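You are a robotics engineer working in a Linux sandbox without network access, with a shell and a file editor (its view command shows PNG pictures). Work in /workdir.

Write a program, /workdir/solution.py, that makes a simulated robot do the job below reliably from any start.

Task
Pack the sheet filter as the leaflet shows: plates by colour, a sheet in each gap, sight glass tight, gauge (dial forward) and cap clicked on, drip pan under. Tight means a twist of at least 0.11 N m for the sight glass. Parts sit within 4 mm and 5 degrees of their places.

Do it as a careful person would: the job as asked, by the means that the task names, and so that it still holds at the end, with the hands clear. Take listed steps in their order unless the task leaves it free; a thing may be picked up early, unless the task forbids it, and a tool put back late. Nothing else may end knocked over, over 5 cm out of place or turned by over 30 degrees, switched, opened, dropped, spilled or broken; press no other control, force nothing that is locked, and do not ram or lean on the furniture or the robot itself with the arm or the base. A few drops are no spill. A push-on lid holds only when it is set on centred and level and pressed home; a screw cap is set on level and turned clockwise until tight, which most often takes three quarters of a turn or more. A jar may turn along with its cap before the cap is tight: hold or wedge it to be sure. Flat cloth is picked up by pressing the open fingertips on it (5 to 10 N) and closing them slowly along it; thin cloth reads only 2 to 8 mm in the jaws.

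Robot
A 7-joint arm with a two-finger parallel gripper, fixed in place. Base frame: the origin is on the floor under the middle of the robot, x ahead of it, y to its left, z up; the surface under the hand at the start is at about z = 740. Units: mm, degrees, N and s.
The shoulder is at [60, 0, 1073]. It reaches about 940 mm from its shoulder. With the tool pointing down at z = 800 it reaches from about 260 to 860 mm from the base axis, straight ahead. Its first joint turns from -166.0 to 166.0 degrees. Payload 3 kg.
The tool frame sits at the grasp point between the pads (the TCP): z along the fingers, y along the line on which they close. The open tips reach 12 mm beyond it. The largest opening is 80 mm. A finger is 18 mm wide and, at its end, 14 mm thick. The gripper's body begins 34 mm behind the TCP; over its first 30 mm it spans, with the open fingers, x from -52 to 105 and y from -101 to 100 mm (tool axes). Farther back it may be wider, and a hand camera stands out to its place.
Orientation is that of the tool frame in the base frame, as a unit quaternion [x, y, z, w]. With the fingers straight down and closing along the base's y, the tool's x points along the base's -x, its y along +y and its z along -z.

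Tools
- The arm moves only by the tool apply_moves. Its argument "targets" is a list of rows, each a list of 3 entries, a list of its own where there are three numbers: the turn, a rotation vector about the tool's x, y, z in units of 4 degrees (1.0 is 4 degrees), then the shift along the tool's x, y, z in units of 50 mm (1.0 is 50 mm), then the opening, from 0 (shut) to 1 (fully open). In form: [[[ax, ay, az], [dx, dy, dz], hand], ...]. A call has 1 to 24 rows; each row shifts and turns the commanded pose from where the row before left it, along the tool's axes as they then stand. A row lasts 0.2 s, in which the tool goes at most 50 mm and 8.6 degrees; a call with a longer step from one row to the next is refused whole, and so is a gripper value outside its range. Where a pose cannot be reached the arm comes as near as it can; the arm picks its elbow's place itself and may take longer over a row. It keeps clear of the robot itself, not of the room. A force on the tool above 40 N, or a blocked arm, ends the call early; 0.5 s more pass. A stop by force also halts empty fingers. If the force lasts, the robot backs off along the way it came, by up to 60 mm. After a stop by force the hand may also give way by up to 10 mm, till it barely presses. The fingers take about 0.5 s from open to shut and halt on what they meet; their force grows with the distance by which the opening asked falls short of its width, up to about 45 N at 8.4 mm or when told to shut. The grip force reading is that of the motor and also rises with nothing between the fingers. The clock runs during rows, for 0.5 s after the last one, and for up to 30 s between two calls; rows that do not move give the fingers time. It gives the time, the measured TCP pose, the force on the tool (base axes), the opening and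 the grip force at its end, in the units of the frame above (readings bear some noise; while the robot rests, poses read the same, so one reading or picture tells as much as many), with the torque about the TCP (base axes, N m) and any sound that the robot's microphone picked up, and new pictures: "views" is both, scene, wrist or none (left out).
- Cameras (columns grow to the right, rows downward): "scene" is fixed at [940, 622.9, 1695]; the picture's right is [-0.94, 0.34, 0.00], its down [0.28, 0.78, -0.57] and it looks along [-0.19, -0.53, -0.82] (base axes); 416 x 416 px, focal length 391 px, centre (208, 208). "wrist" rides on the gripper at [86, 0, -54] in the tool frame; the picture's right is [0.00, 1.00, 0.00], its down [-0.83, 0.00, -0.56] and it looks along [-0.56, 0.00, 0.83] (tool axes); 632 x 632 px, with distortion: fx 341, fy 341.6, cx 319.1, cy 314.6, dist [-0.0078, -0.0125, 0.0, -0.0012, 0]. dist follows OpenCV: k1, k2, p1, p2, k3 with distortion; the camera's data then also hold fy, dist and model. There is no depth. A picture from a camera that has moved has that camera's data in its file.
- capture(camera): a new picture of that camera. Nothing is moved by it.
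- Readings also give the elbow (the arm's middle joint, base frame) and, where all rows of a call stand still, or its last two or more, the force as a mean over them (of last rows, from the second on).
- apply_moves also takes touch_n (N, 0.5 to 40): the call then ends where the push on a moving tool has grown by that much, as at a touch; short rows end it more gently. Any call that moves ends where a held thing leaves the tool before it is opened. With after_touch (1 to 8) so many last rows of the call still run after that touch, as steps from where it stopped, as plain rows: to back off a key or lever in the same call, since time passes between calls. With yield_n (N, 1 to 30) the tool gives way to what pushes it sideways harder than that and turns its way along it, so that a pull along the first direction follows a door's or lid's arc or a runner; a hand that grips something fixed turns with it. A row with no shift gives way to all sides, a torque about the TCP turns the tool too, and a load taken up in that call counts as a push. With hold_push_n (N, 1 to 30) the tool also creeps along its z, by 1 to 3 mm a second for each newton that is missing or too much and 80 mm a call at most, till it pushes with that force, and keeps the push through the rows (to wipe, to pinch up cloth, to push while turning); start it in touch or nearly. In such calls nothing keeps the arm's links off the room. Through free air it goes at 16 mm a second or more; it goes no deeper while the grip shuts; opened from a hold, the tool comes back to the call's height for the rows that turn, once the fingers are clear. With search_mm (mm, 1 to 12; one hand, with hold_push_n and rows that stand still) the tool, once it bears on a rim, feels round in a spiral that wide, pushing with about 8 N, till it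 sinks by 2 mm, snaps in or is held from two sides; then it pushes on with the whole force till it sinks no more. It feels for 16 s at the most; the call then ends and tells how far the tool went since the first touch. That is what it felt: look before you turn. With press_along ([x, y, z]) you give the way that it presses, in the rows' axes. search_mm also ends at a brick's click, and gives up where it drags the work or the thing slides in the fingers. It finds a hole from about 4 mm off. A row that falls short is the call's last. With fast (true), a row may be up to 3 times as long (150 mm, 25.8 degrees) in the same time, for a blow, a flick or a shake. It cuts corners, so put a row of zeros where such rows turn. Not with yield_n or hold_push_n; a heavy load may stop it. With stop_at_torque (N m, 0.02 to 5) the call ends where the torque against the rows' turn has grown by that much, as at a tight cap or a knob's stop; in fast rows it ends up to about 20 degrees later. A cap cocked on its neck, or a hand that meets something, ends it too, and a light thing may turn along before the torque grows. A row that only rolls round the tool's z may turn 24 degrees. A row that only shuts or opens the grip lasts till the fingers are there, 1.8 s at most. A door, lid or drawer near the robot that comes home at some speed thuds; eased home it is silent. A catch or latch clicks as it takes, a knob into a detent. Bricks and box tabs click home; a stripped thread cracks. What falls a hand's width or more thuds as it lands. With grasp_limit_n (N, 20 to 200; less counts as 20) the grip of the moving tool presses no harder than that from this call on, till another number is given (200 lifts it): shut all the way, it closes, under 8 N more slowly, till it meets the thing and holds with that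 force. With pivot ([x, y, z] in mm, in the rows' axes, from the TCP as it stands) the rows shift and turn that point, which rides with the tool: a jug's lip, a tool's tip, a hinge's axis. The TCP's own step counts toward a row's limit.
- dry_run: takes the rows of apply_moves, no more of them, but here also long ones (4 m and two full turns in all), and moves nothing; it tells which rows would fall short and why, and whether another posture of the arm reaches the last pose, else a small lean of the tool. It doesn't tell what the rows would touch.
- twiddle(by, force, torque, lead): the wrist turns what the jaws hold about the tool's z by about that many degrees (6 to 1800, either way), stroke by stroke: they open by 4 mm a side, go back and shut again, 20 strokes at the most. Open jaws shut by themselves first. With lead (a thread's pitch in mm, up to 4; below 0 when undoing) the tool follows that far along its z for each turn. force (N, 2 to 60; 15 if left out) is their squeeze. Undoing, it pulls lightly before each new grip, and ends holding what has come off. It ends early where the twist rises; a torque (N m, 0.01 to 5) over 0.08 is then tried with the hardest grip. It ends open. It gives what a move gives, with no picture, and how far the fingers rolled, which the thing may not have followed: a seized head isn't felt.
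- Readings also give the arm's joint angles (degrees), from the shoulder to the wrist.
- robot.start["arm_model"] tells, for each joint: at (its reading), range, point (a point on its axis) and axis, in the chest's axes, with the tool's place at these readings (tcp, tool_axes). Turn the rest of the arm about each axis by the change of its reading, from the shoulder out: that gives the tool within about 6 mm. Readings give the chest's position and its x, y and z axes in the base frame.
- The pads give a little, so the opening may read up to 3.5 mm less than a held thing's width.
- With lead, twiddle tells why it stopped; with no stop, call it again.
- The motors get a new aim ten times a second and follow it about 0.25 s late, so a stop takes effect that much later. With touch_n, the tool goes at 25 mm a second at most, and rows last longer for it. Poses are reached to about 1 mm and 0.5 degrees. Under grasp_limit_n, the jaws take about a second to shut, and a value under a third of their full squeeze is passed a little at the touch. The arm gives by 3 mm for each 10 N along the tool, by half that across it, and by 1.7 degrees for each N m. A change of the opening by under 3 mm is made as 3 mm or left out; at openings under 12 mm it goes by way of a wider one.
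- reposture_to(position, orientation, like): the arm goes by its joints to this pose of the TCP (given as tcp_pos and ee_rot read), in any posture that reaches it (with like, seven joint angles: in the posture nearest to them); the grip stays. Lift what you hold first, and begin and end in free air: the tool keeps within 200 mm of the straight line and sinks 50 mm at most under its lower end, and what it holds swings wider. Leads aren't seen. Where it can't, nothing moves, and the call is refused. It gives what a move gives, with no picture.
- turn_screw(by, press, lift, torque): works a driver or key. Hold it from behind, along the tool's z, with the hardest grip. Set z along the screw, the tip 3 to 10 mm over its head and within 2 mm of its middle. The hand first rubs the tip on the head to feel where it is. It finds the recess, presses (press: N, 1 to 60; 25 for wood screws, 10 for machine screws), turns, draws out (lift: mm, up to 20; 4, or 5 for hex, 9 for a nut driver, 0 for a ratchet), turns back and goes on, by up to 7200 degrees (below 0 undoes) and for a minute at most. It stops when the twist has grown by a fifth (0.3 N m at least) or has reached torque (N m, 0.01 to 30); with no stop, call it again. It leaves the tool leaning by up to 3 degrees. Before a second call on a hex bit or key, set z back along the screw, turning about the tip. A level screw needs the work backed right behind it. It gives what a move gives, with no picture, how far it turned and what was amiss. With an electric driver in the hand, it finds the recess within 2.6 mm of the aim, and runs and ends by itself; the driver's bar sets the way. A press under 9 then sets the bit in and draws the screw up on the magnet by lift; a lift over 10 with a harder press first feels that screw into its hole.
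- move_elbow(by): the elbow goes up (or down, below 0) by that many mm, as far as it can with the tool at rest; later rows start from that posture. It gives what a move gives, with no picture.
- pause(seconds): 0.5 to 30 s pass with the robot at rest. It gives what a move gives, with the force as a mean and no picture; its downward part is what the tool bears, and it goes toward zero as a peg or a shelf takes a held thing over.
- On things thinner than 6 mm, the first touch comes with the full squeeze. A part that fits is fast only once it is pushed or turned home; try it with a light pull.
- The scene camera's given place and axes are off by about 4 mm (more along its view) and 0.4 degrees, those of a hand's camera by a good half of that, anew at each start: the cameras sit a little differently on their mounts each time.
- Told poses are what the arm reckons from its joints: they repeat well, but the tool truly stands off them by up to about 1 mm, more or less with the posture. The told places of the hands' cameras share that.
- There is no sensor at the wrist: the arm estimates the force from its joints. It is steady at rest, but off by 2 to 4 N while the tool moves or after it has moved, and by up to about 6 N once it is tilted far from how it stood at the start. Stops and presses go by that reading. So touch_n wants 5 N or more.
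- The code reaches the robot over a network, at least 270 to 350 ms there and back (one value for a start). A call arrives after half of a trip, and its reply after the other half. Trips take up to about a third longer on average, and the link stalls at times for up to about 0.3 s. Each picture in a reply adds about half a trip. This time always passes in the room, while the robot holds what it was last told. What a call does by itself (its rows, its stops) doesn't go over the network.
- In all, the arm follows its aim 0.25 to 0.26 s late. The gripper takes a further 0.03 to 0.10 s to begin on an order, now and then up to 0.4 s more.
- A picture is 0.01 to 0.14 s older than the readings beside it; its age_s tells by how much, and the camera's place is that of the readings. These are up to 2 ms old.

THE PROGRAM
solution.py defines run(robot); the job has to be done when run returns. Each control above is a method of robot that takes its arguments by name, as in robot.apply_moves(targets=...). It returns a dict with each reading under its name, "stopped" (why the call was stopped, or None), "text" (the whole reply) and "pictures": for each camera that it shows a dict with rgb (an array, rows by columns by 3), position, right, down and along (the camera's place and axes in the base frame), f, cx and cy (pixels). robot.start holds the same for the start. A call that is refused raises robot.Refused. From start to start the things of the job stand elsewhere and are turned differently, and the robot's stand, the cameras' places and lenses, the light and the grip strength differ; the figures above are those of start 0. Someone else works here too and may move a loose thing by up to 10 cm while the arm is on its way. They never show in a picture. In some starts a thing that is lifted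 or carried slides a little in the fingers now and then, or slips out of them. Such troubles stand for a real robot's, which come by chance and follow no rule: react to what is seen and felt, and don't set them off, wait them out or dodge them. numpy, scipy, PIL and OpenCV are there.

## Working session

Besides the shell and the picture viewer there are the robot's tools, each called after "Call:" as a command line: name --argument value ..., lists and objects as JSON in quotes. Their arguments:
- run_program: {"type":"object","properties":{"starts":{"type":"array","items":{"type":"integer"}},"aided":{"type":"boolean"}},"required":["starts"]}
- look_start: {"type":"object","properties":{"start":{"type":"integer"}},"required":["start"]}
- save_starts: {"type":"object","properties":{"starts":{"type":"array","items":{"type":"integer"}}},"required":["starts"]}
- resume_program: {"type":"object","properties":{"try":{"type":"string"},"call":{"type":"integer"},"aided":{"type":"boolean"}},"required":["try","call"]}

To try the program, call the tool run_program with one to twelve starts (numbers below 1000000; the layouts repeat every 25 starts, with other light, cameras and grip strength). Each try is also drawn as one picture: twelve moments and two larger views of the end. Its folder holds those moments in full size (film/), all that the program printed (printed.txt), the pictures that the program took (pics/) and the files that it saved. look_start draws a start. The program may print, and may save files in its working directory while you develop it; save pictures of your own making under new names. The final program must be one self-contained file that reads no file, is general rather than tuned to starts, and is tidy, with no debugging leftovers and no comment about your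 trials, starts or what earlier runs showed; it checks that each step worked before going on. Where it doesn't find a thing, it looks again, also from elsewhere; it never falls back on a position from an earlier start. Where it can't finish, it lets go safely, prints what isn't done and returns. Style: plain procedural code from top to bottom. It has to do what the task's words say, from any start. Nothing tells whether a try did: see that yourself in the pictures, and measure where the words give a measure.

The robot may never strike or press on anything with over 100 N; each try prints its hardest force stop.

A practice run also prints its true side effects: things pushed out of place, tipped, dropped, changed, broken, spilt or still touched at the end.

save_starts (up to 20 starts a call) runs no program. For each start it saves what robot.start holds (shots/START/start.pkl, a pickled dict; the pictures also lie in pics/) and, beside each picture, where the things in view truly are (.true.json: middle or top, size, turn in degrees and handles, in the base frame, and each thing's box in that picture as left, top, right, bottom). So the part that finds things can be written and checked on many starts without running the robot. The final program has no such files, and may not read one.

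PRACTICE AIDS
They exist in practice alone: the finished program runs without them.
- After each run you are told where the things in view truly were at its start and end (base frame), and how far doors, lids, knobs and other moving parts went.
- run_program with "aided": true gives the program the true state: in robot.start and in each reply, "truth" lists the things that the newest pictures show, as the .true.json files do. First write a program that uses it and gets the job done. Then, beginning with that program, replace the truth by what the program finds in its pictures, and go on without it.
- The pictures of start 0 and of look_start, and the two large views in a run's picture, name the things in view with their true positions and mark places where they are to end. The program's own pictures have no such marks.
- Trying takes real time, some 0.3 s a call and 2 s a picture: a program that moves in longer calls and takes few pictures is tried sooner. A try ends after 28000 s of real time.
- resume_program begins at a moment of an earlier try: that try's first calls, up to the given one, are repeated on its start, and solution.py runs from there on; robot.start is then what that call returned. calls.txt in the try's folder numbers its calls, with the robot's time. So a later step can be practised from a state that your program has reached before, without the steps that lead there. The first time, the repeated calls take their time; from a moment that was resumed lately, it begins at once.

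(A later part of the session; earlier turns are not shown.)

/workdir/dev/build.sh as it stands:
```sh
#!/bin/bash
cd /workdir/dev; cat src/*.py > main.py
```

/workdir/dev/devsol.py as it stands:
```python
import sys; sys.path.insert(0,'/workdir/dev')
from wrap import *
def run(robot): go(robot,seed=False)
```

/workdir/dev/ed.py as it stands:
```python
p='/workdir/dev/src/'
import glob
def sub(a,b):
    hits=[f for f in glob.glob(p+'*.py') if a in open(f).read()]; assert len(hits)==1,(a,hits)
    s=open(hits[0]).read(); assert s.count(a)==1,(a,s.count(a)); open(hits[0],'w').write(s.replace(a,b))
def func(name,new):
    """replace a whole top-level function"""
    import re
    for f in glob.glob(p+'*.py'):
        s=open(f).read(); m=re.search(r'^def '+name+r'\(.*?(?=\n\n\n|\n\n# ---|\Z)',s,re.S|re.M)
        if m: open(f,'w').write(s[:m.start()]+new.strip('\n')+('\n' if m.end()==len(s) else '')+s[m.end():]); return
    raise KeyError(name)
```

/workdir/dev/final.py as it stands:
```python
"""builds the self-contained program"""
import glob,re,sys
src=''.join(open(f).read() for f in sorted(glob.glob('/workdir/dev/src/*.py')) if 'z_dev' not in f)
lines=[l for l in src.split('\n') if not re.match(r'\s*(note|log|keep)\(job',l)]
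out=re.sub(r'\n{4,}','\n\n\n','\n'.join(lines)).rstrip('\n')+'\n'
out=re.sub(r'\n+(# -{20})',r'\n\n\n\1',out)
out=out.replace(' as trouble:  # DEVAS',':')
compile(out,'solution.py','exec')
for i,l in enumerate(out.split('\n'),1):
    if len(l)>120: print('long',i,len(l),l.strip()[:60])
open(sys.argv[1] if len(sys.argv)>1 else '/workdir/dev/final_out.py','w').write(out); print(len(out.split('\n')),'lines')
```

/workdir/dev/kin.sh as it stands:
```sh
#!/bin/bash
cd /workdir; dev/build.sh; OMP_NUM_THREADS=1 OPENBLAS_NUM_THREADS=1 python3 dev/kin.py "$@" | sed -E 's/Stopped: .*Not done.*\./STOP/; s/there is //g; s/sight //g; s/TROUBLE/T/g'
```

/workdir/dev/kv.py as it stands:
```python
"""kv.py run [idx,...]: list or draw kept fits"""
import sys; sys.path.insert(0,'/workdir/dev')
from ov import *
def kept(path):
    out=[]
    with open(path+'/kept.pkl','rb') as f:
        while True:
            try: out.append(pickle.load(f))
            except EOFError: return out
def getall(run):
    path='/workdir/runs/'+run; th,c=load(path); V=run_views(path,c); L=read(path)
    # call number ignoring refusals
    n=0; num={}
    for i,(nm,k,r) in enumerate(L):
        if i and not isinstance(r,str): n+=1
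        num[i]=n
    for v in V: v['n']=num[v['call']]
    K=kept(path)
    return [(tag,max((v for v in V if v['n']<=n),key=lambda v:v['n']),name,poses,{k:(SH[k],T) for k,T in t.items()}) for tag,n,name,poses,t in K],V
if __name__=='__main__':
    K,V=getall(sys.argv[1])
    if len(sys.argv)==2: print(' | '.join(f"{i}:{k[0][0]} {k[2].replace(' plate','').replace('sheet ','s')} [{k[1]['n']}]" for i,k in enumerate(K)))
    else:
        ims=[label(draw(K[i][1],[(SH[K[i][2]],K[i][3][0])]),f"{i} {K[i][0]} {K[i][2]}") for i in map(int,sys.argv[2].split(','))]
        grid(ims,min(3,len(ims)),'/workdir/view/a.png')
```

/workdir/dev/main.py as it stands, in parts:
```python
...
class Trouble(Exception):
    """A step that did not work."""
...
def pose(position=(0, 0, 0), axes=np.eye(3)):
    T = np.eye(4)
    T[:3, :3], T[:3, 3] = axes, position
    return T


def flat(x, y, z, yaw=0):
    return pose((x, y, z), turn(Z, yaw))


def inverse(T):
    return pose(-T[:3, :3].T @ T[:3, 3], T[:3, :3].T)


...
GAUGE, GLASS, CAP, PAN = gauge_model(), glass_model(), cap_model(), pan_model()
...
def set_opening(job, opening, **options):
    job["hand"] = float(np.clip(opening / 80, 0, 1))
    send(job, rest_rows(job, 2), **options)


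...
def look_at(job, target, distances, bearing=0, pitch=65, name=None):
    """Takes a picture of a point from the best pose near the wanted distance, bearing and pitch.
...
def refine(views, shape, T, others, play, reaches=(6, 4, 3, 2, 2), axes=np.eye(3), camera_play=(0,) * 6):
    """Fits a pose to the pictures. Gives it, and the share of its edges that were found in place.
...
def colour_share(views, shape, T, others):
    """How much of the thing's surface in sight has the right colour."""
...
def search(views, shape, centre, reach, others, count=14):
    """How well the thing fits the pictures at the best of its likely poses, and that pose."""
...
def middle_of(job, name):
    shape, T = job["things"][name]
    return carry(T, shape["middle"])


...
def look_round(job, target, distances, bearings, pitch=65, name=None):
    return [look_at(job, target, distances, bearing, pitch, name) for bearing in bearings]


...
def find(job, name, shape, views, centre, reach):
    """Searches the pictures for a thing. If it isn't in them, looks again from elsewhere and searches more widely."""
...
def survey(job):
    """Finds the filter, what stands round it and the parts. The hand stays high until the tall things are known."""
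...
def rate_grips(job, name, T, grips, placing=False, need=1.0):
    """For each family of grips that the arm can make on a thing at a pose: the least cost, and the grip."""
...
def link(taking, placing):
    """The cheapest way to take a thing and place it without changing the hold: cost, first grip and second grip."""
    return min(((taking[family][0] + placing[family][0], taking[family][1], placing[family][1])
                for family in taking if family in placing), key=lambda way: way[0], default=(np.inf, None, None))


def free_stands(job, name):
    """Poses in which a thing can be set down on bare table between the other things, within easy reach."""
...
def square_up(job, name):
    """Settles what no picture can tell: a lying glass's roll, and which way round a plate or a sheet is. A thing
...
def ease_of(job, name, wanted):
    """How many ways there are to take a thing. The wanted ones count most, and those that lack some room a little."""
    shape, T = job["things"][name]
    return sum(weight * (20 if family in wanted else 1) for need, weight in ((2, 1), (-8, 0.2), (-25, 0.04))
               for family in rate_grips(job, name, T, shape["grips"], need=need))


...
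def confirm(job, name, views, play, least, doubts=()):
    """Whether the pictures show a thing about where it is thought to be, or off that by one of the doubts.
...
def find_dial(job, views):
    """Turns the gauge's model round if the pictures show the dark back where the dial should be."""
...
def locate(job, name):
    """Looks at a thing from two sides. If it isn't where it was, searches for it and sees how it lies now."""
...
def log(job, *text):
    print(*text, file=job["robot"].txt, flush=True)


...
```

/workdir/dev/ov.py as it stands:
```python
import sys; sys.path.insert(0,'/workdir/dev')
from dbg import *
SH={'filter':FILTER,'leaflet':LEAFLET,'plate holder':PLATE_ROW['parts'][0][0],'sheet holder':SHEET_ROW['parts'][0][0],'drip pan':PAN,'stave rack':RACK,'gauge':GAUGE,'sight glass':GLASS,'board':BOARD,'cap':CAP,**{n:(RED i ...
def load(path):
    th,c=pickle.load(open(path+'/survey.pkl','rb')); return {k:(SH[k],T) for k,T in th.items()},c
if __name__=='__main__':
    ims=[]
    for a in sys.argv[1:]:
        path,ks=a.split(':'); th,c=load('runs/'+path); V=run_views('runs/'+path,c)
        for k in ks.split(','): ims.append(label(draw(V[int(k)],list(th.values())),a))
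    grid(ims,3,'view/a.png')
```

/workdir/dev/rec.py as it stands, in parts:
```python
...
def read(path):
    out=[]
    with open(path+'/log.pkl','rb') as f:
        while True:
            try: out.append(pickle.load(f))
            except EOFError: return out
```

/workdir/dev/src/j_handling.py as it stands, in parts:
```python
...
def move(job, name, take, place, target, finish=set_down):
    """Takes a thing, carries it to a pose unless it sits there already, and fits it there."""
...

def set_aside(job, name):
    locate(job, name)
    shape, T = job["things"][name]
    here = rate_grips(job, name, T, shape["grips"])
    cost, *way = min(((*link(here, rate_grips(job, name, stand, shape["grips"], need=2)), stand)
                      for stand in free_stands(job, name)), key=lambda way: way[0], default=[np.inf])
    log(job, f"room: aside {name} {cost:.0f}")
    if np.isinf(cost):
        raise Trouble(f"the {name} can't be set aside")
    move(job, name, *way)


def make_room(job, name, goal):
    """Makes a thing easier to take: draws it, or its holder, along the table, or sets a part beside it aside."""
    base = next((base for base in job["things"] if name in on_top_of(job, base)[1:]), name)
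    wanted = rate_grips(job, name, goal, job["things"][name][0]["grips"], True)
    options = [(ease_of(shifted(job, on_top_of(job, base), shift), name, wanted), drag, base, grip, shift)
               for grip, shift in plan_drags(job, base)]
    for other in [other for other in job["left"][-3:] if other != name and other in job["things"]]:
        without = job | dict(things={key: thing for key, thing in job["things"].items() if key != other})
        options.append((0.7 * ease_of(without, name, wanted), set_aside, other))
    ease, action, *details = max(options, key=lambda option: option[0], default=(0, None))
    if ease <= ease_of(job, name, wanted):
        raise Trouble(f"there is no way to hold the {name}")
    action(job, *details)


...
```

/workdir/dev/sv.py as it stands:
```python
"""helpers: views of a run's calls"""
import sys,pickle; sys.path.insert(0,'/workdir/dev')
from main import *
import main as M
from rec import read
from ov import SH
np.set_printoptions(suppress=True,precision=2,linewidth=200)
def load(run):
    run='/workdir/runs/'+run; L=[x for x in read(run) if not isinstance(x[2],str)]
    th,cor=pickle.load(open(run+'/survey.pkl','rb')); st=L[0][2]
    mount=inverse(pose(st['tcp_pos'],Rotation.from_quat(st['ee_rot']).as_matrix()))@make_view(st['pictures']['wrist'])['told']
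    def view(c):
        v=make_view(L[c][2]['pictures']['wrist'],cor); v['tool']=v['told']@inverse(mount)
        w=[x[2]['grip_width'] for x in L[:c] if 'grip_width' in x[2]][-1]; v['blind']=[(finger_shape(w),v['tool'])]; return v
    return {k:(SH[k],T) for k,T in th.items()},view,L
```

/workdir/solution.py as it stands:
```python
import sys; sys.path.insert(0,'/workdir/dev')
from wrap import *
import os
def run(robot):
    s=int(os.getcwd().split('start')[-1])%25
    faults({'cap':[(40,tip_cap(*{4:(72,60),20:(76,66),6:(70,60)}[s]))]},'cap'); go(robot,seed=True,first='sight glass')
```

```bash
cd /workdir && grep -n -A26 'FAULT' runs/036_start1020/log.txt | grep -E 'capture|cap ' | cut -c1-100; cat > /tmp/f3.py <<'EOF'
import sys; sys.path.insert(0,'/workdir/dev')
from sv import *
import re
def caps(run):
    t=open(f'/workdir/runs/{run}/log.txt').read().split('FAULT')[1]; return [int(x) for x in re.findall(r'\[(\d+)\] capture',t)]
for run,xy,sets in (('035_start1004',(160.6,-142.3),([0,1,2],[0,1],[3])),('036_start1020',(230.3,-151),([0,1,2],[3,4],[5]))):
  th,view,L=load(run); F=th['filter'][1]; others=[t for n,t in th.items() if n!='cap']; C=caps(run)
  for cs in sets:
    V=[view(C[c]) for c in cs]
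    for T in (F@flat(*xy,0),F@flat(*xy,0)@CAP['doubts'][0]):
        T2,share=refine(V,CAP,T,others,CAP['play'],(7,5,3,2,2))
        print([C[c] for c in cs],round(share,2),round(colour_share(V,CAP,T2,others),2),(inverse(F)@T2)[:3,3])
    r,T=search(V,CAP,(F@flat(*xy,0))[:3,3],30,others); print('search',r,(inverse(F)@T)[:3,2:].T.tolist())
print(CAP['spots'].round(0).tolist())
EOF
python3 /tmp/f3.py
```

```text
55:FAULT cap 40
58-took cap lean 15 drop 0 o42
60-TROUBLE the cap slipped out of the fingers
66-  [51] capture wrist
68-  [53] capture wrist
69-confirm2 cap moved [3.3 1.6] colour 0.07 0.14 [ 219.8 -168.8  105.6] yaw -91.7 tilt 76.0
71-  [55] capture wrist
72-cap 0.62 [ 230.5 -150.5    3.4] yaw 88.1 tilt 0.0
74-  [57] capture wrist
76-  [59] capture wrist
77-again cap 0.39 [ 230.3 -151.1    2.6] yaw 88.0 tilt 0.0
81-  [62] capture wrist
[54, 56, 58] 0.64 0.79 [ 160.56 -142.31    2.92]
[54, 56, 58] 0.73 0.69 [ 160.36 -142.33   18.58]
search 0.6074445981134703 [[-3.140397512854125e-12, -1.0200215522569221e-13, -0.9999999999999988], [160.36118560369283, -142.32979699068153, 18.595925560597948]]
[54, 56] 0.55 0.75 [ 160.65 -142.27    3.2 ]
[54, 56] 0.75 0.58 [ 160.37 -142.33   18.62]
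search 0.7419861095806276 [[-3.1389529664849165e-12, -1.395537624236469e-13, -0.9999999999999988], [160.37081384726173, -142.32617689286224, 18.811045425779866]]
[61] 0.52 0.53 [ 160.46 -141.89    2.08]
[61] 0.8 0.48 [ 160.47 -142.23   19.2 ]
search 0.3326779412804339 [[0.0, 0.0, 0.9999999999999987], [160.53900631397863, -141.48252859062256, 2.599148333426342]]
[51, 53, 55] 0.71 0.84 [ 230.52 -150.44    2.02]
[51, 53, 55] 0.73 0.65 [ 230.49 -150.57   18.75]
search 0.6236281858734025 [[0.0, 0.0, 0.9999999999999987], [230.48331204072653, -150.54267911127556, 3.4073914035866437]]
[57, 59] 0.53 0.71 [ 230.31 -151.06    2.54]
[57, 59] 0.68 0.55 [ 230.29 -151.05   19.41]
search 0.39301887121954465 [[0.0, 0.0, 0.9999999999999988], [230.30173524684918, -151.07030240030275, 2.5865848662708686]]
[62] 0.59 0.69 [ 230.5  -150.8     1.98]
[62] 0.79 0.38 [ 230.36 -150.9    19.47]
search 0.4197348721999153 [[0.0, 0.0, 0.9999999999999988], [229.98872808082675, -151.21557623738096, 2.7887521684366448]]
[[8.0, -6.0, 0.0], [7.0, -8.0, 7.0], [9.0, 6.0, 11.0], [-11.0, 2.0, 2.0], [4.0, 9.0, 0.0], [-11.0, 1.0, 10.0], [8.0, 7.0, 10.0], [-10.0, 5.0, 2.0], [-3.0, 7.0, 0.0], [-7.0, 9.0, 4.0], [-1.0, 9.0, 19.0], [3.0, -3.0, 19.0], [-9.0, 2.0, 19.0], [-9.0, -4.0, 18.0], [2.0, 7.0, 19.0], [-8.0, 7.0, 15.0], [10.0, 2.0, 18.0], [3.0, 8.0, 19.0], [6.0, -4.0, 19.0], [-5.0, 9.0, 17.0], [4.0, 5.0, 19.0], [10.0, -5.0, 16.0], [7.0, 3.0, 19.0]]
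```

```bash
cd /workdir && cat > /tmp/e.py <<'EOF'
import sys; sys.path.insert(0,'/workdir/dev')
from ed import *
func('look_closely','')
func('locate','''def locate(job, name):
    """Looks at a thing from two sides. If it isn't where it was, searches for it and looks at it again."""
    square_up(job, name)
    shape = job["things"][name][0]
    set_opening(job, 80)
    distances = 3 * shape["radius"] * np.array([1, 1.25, 1.6]) + 60 * (shape["radius"] < 70)
    for searched in (False, True):
        centre = middle_of(job, name)
        views = look_round(job, centre, distances, (-45, 45), name=name)
        if confirm(job, name, views, shape["play"], 0.55, shape["doubts"]) or searched:
            break
        find(job, name, shape, views + [look_at(job, centre, (330, 400), pitch=80)], centre, 150)
    if shape is GAUGE:
        find_dial(job, views)
    square_up(job, name)
''')
EOF
python3 /tmp/e.py; dev/build.sh; python3 dev/final.py; grep -n -B8 -A3 'def locate' dev/main.py; cat > dev/capflip.py <<'EOF'
import sys,glob,re,os; sys.path.insert(0,'/workdir/dev')
os.environ['OMP_NUM_THREADS']='1'
from sv import *
import kv
from multiprocessing import Pool
def one(run):
    try: th,view,L=load(run)
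    except Exception as e: return run+' '+str(e)
    caps=[]; out=run[4:].ljust(10)
    K=[k for k in kv.kept('/workdir/runs/'+run) if k[0]=='confirm' and k[2]=='cap']; i=0
    for l in open(f'/workdir/runs/{run}/log.txt'):
        m=re.match(r'\s+\[(\d+)\] capture',l)
        if m: caps.append(int(m[1]))
        if re.match(r'confirm\d cap',l):
            k=K[i]; i+=1
            if l[7]=='2':
                V=[view(c) for c in caps[-2:]]; others=[(SH[n],T) for n,T in k[4].items() if n!='cap']
                T=k[3][1]
                r=[refine(V,CAP,T@d,others,CAP['play'],(10,7,4,3,2)) for d in (pose(),*CAP['doubts'])]
                out+=f' | {r[0][1]:.2f} {r[1][1]:.2f}'+(' FLIP' if r[1][1]>r[0][1] else '')
    return out
if __name__=='__main__':
    runs=sorted([os.path.basename(os.path.dirname(f)) for p in sys.argv[1].split(',') for f in glob.glob(f'/workdir/runs/{p}*/survey.pkl')])
    with Pool(2) as P:
        for l in P.imap(one,runs): print(l,flush=True)
EOF
timeout 550 python3 dev/capflip.py 026,027,028,029,031
```

```text
1700 lines
1238-        evidence += facing ** 3 * (view["colours"][COLOURS.index("black"), row, column] / 255 - 0.4).sum()
1239-    log(job, f"dial {evidence:.1f}")
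1240-    job["things"]["gauge"] = GAUGE, T @ flat(0, 0, 0, 180 * (evidence < -0.3))
1241-
1242-
1243-
1244-
1245-
1246:def locate(job, name):
1247-    """Looks at a thing from two sides. If it isn't where it was, searches for it and looks at it again."""
1248-    square_up(job, name)
1249-    shape = job["things"][name][0]
start37    | 0.80 0.53
start38    | 0.74 0.43
start40    | 0.80 0.37
start52    | 0.78 0.50
start58    | 0.71 0.48
start59    | 0.15 0.12
start60    | 0.82 0.51
start41    | 0.72 0.50
start42    | 0.83 0.50
start43    | 0.80 0.51
start45   
start46    | 0.76 0.52
start47    | 0.60 0.50
start62    | 0.73 0.38
start78    | 0.11 0.04
start39    | 0.04 0.05 FLIP
start44    | 0.71 0.38 | 0.24 0.23
start48    | 0.69 0.44
start49    | 0.78 0.37 | 0.03 0.06 FLIP
start50    | 0.18 0.21 FLIP | 0.75 0.58
start51    | 0.74 0.42
start57    | 0.64 0.33
start70   
start36    | 0.88 0.56 | 0.86 0.49
start64    | 0.80 0.47 | 0.80 0.50
start77    | 0.74 0.43
start95    | 0.78 0.42
start61    | 0.90 0.55
start68    | 0.73 0.49 | 0.74 0.48
start69    | 0.88 0.38 | 0.85 0.55
start72    | 0.69 0.53
start73   
start75    | 0.12 0.13 FLIP
start76    | 0.83 0.49
start82    | 0.76 0.46
start83    | 0.77 0.50
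start84    | 0.15 0.16 FLIP
start87    | 0.74 0.38
start89    | 0.86 0.50
```

```bash
cd /workdir && cat > /tmp/e.py <<'EOF'
import sys,re; sys.path.insert(0,'/workdir/dev')
from ed import *
func('set_aside','''def set_aside(job, other, name, wanted, ease):
    """Sets another part down where it leaves a thing as easy to take as is hoped for."""
    locate(job, other)
    shape, T = job["things"][other]
    here = rate_grips(job, other, T, shape["grips"])
    ways = [(*link(here, rate_grips(job, other, stand, shape["grips"], need=2)), stand)
            for stand in free_stands(job, other)]
    for cost, take, place, stand in sorted(ways, key=lambda way: way[0]):
        if take and ease_of(job | dict(things=job["things"] | {other: (shape, stand)}), name, wanted) >= ease:
            log(job, f"room: aside {other} {cost:.0f}")
            return move(job, other, take, place, stand)
    raise Trouble(f"the {other} can't be set aside")
''')
sub('''        options.append((0.7 * ease_of(without, name, wanted), set_aside, other))
''','''        hope = 0.7 * ease_of(without, name, wanted)
        options.append((hope, set_aside, other, name, wanted, hope))
''')
p='/workdir/dev/src/j_handling.py'; s=open(p).read(); open(p,'w').write(re.sub(r'\n{4,}','\n\n\n',s))
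EOF
python3 /tmp/e.py; dev/build.sh; python3 dev/final.py; grep -l 'room: aside' runs/0[23]*/log.txt; grep -n 'locate\|set_aside' dev/kin.py; (timeout 1500 dev/kin.sh all > /tmp/kin_all.txt 2>&1 &) ; sleep 570; cat /tmp/kin_all.txt | cut -c1-220
```

```text
1703 lines
runs/024_start14/log.txt
runs/029_start64/log.txt
runs/031_start89/log.txt
runs/036_start1020/log.txt
```

```bash
sleep 60; cat /tmp/kin_all.txt | cut -c1-260; pgrep -f kin.py | head -3
```

```text
30733
30735
30736
```

```bash
for i in $(seq 56); do pgrep -f kin.py >/dev/null || break; sleep 10; done; cat /tmp/kin_all.txt | cut -c1-260
```

```text
(no output)
```

```bash
cd /workdir; ps aux | grep kin.py | head; cat dev/kin.py
```

```text
agent    31020  0.0  0.0   4320  2668 ?        S    13:30   0:00 grep kin.py
"""Kinematic rehearsal of the whole job on the 25 layouts, with perfect sight"""
import sys,io,time,os; sys.path.insert(0,'/workdir/dev')
from ov import *
import main as M
PLATE_SLOTS,SHEET_SLOTS,SLOT_Y=(-39,13,-13,39),(-52,-26,0,26,52),-1.6
FO=pickle.load(open('/workdir/dev/found.pkl','rb'))
def layout(s):
    f=f'/workdir/dev/surveys/{s}.pkl'; d=FO[s]
    if os.path.exists(f): th={k:(SH[k],T) for k,T in pickle.load(open(f,'rb'))[0].items()}
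    else:
        th={n:(SH[n],d.get(k,lying(33*Z,20,X,90)[0])) for n,k in (('filter','filter'),('leaflet','leaflet'),('drip pan','pan'),('stave rack','rack'),('gauge','gauge'),('sight glass','glass'),('board','board'))}
        for row,k,names in ((PLATE_ROW,'plates',['plate holder']+PLATES),(SHEET_ROW,'sheets',['sheet holder']+SHEETS)):
            for n,(shape,pl) in zip(names,row['parts']): th[n]=shape,d[k]@pl@flat(0,0,0,180*(angle_between(d[k][:3,0],d['filter'][:3,0])>90))
    th['board']=BOARD,facing_front(dict(things=th),th['board'][1])
    th.setdefault('cap',(CAP,d.get('cap',np.eye(4)))); tr=truth(s)
    for n,k in (('pressure gauge','gauge'),('sight glass','sight glass'),('vent cap','cap')):
        if n in tr:
            t=tr[n][0]; S,T=th[k]
            if t['tilt']<3: T=flat(0,0,0,t['yaw'] if k!='gauge' or abs((t['yaw']-yaw_of(T)+180)%360-180)<90 else t['yaw']+180)
            elif abs(angle_between(T[:3,2],Z)-t['tilt'])>8: T=flat(0,0,0,t['yaw'])@pose(axes=turn(X,t['tilt'])); print('guessed',s,k)
            th[k]=S,pose(np.array(t['centre'])-carry(T,S['middle']))@T
    return th
class Refused(Exception): pass
class Fake:
    Refused=Refused
    def __init__(s,st):
        s.start=st; s.arm=make_arm(st); s.q=np.array(st['joint angles'],float); s.w=80.; s.txt=io.StringIO(); s.n=0; s.job=None; s.worst=99
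        s.T=pose(st['tcp_pos'],Rotation.from_quat(st['ee_rot']).as_matrix())
    def reply(s,**k):
        s.n+=1
        return {'tcp_pos':s.T[:3,3].tolist(),'ee_rot':Rotation.from_matrix(s.T[:3,:3]).as_quat().tolist(),'grip_width':s.w,'joint angles':s.q.tolist(),'stopped':None,'heard':'snap'}|k
    def apply_moves(s,targets,**o):
        for r,d,h in targets:
            s.T=s.T@pose(np.array(d)*50,Rotation.from_rotvec(np.array(r)*4,degrees=True).as_matrix())
            q,ok=solve_joints(s.arm,s.T[None],s.q[None],14); s.q=q[0]
            if not ok[0]: print('SHORT',s.T[:3,3].round(),s.q.round(),file=s.txt)
            s.w=max(h*80,s.thick) if h==0 else h*80
        return s.reply()
    def reposture_to(s,position,orientation,like):
        s.T=pose(position,Rotation.from_quat(orientation).as_matrix()); s.q=np.array(like); return s.reply()
    def twiddle(s,**k): s.w=40; return s.reply(stopped='torque')
def rehearse(s,th=None,first=None,verbose=False):
    th=th or layout(s); R=Fake(start(s)); R.thick=0; t=time.time(); out=[]
    def survey(job): job['things']=dict(th); job['floor']=TABLE; R.job=job
    def take_hold(job,name,grip): R.thick=grip['thickness']; return TH(job,name,grip)
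    def fit_part(job,name):
        if first and name not in first:
            if name in PLATES: job['things'][name]=SH[name],on_filter(job,PLATE_SLOTS[PLATES.index(name)],SLOT_Y,40)
            if name in SHEETS: job['things'][name]=SH[name],on_filter(job,SHEET_SLOTS[SHEETS.index(name)],SLOT_Y,40)
            return
        FP(job,name)
    M.survey=survey; M.take_hold=take_hold; M.fit_part=fit_part; M.confirm=lambda *a,**k:True; M.look_in_hand=lambda job:None; M.find_dial=lambda *a:None
    M.take_picture=lambda job:dict(eye=M.tool_pose(job)@job['mount']); M.click_on=M.screw_on=M.set_down; M.print=lambda *a,**k:print(*a,**({'file':R.txt}|k))
    M.run(R); txt=R.txt.getvalue()
    if verbose: return txt
    import re
    seen=[]
    for l in txt.split('\n'):
        m=re.match(r'plan (.*): direct (\S+) best (\S+) of (\d+)',l)
        if m and (float(m[3])>150 or m[2]!=m[3]): l=f'{m[1]} {m[2]}/{m[3]}'
        elif l.startswith('stroke'): l=l[l.index(' to ')+4:l.index(' grip')]+l[l.rindex(' o'):].replace(' ','')
        elif l.startswith("room: drag ['drip pan']") and seen and seen[-1].endswith('o6'): continue
        elif not l.startswith(('TROUBLE','Stopped','SHORT','room')): continue
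        if l not in seen: seen.append(l)
    return f"{s}: "+'; '.join(seen)[:420]+f' ({time.time()-t:.0f}s)'
TH,FP=M.take_hold,M.fit_part
LATE=['gauge','sight glass','cap','drip pan']
def one(a): return rehearse(a[0],first=a[1])
if __name__=='__main__':
    from multiprocessing import Pool
    ss=range(25) if sys.argv[1]=='all' else map(int,sys.argv[1].split(','))
    first=LATE if 'late' in sys.argv else None
    if 'v' in sys.argv: print(rehearse(list(ss)[0],first=first,verbose=True))
    else:
        with Pool(2) as p:
            for r in p.imap(one,[(s,first) for s in ss]): print(r,flush=True)
```

```bash
for i in $(seq 50); do pgrep -f dev/kin.py >/dev/null || break; sleep 10; done; cat /tmp/kin_all.txt | cut -c1-300; ps aux | grep kin.py | head -4
```

```text
0: drip pan inf/166; gauge inf/inf; room: drag ['board', 'gauge', 'glass', 'cap'] [-20.  35.   0.] lean 15; glass inf/205; glass inf/127; -154o22; -125o22; -74o6.0; room: drag ['drip pan'] [-0. 51.  0.] lean 15; -56o36; -29o0; -20o0 (87s)
1: gauge inf/290; -110o22; -50o36; -20o0 (76s)
2: room: push holder 26 24.0 [[-1.0, -0.3, 0.0], [0.0, -0.2, -1.0], [117.1, 15.0, 29.4]]; glass inf/200; glass inf/131; -74o36; -23o36 (154s)
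3: glass inf/193; glass inf/125; -35o36; -20o36 (116s)
4: -98o22; -35o36; -20o0 (90s)
5: -101o22; -35o36; -20o0 (77s)
6: -35o36; -20o36 (105s)
7: gauge inf/inf; room: drag ['board', 'gauge', 'glass', 'cap'] [-10.  39.   0.] lean 8; glass inf/218; glass inf/128; -101o22; -35o36; -20o0 (88s)
8: room: push holder 24 36.0 [[-1.0, 0.0, 0.0], [-0.0, -0.2, -1.0], [115.5, 15.0, 29.4]]; glass inf/212; glass inf/132; -80o6.0; room: drag ['drip pan'] [ 0. 98.  0.] lean 15; -20o0 (60s)
9: glass inf/126; -74o36; -23o36 (155s)
10: second blue plate 154/154; -98o22; -35o36; -20o0 (89s)
11: drip pan inf/340; drip pan inf/185; gauge inf/inf; room: drag ['gauge'] [-28.  28.   0.] lean 45; gauge inf/296; gauge 154/154; glass inf/99; -166o6.0; room: drag ['drip pan'] [ 0. 12.  0.] lean 0; -154o6.0; -145o22; -130o6.0; room: drag ['drip pan'] [ 0. 15.  0.] lean 0; -119o6.0; -107o6.0; roo
12: -119o22; -44o6.0; room: drag ['drip pan'] [ 0. 74.  0.] lean 4; -20o0 (54s)
13: glass inf/193; glass inf/125; -44o36; -20o36 (109s)
14: gauge inf/inf; room: aside glass 35; gauge inf/391; gauge 156/156; -101o22; -35o36; -20o0 (155s)
15: -122o22; -56o36; -20o0 (72s)
16: -44o36; -20o0 (78s)
17: glass inf/216; glass inf/129; -104o22; -26o0; -20o0 (76s)
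18: gauge inf/251; -50o6.0; room: drag ['drip pan'] [ -0. 128.   0.] lean 4; -20o0 (73s)
19: gauge inf/167; glass inf/93; cap inf/inf; room: drag ['board', 'cap'] [-35. -20.   0.] lean 30; -154o22; -133o22; -113o22; -68o6.0; room: drag ['drip pan'] [-0. 45.  0.] lean 15; -53o36; -26o0; -20o0 (85s)
20: -74o36; -23o36 (129s)
21: glass inf/191; glass inf/123; -56o36; -23o36 (92s)
22: glass inf/253; glass inf/144; -157o6.0; room: drag ['drip pan'] [-0. 21.  0.] lean 0; -136o6.0; room: drag ['drip pan'] [ 0. 21.  0.] lean 0; -119o6.0; room: drag ['drip pan'] [ 0. 18.  0.] lean 0; -107o6.0; room: drag ['drip pan'] [-0. 12.  0.] lean 0; -74o6.0; room: drag ['drip pan'] [-0. 33. 
23: gauge inf/283; -20o36 (147s)
24: glass inf/209; glass inf/130; -44o36; -20o36 (104s)
agent    31054  0.0  0.0   4320  2648 ?        S    13:31   0:00 grep kin.py
```

```bash
cd /workdir; grep -c 'STOP\| T ' /tmp/kin_all.txt; grep -E '^(11|22):' /tmp/kin_all.txt | cut -c280-; cp dev/devsol.py solution.py
```

```text
0
19o6.0; -107o6.0; room: drag ['drip pan'] [-0. 12.  0.] lean 0; -80o6.0; room: drag ['drip pan'] [ 0. 27.  0.] lean 15; -62o6.0; room: drag (154s)
'drip pan'] [-0. 33.  0.] lean 15; -50o6.0; room: drag ['drip pan'] [-0. 24.  0.] lean 4; -29o0; -23o0 (88s)
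```

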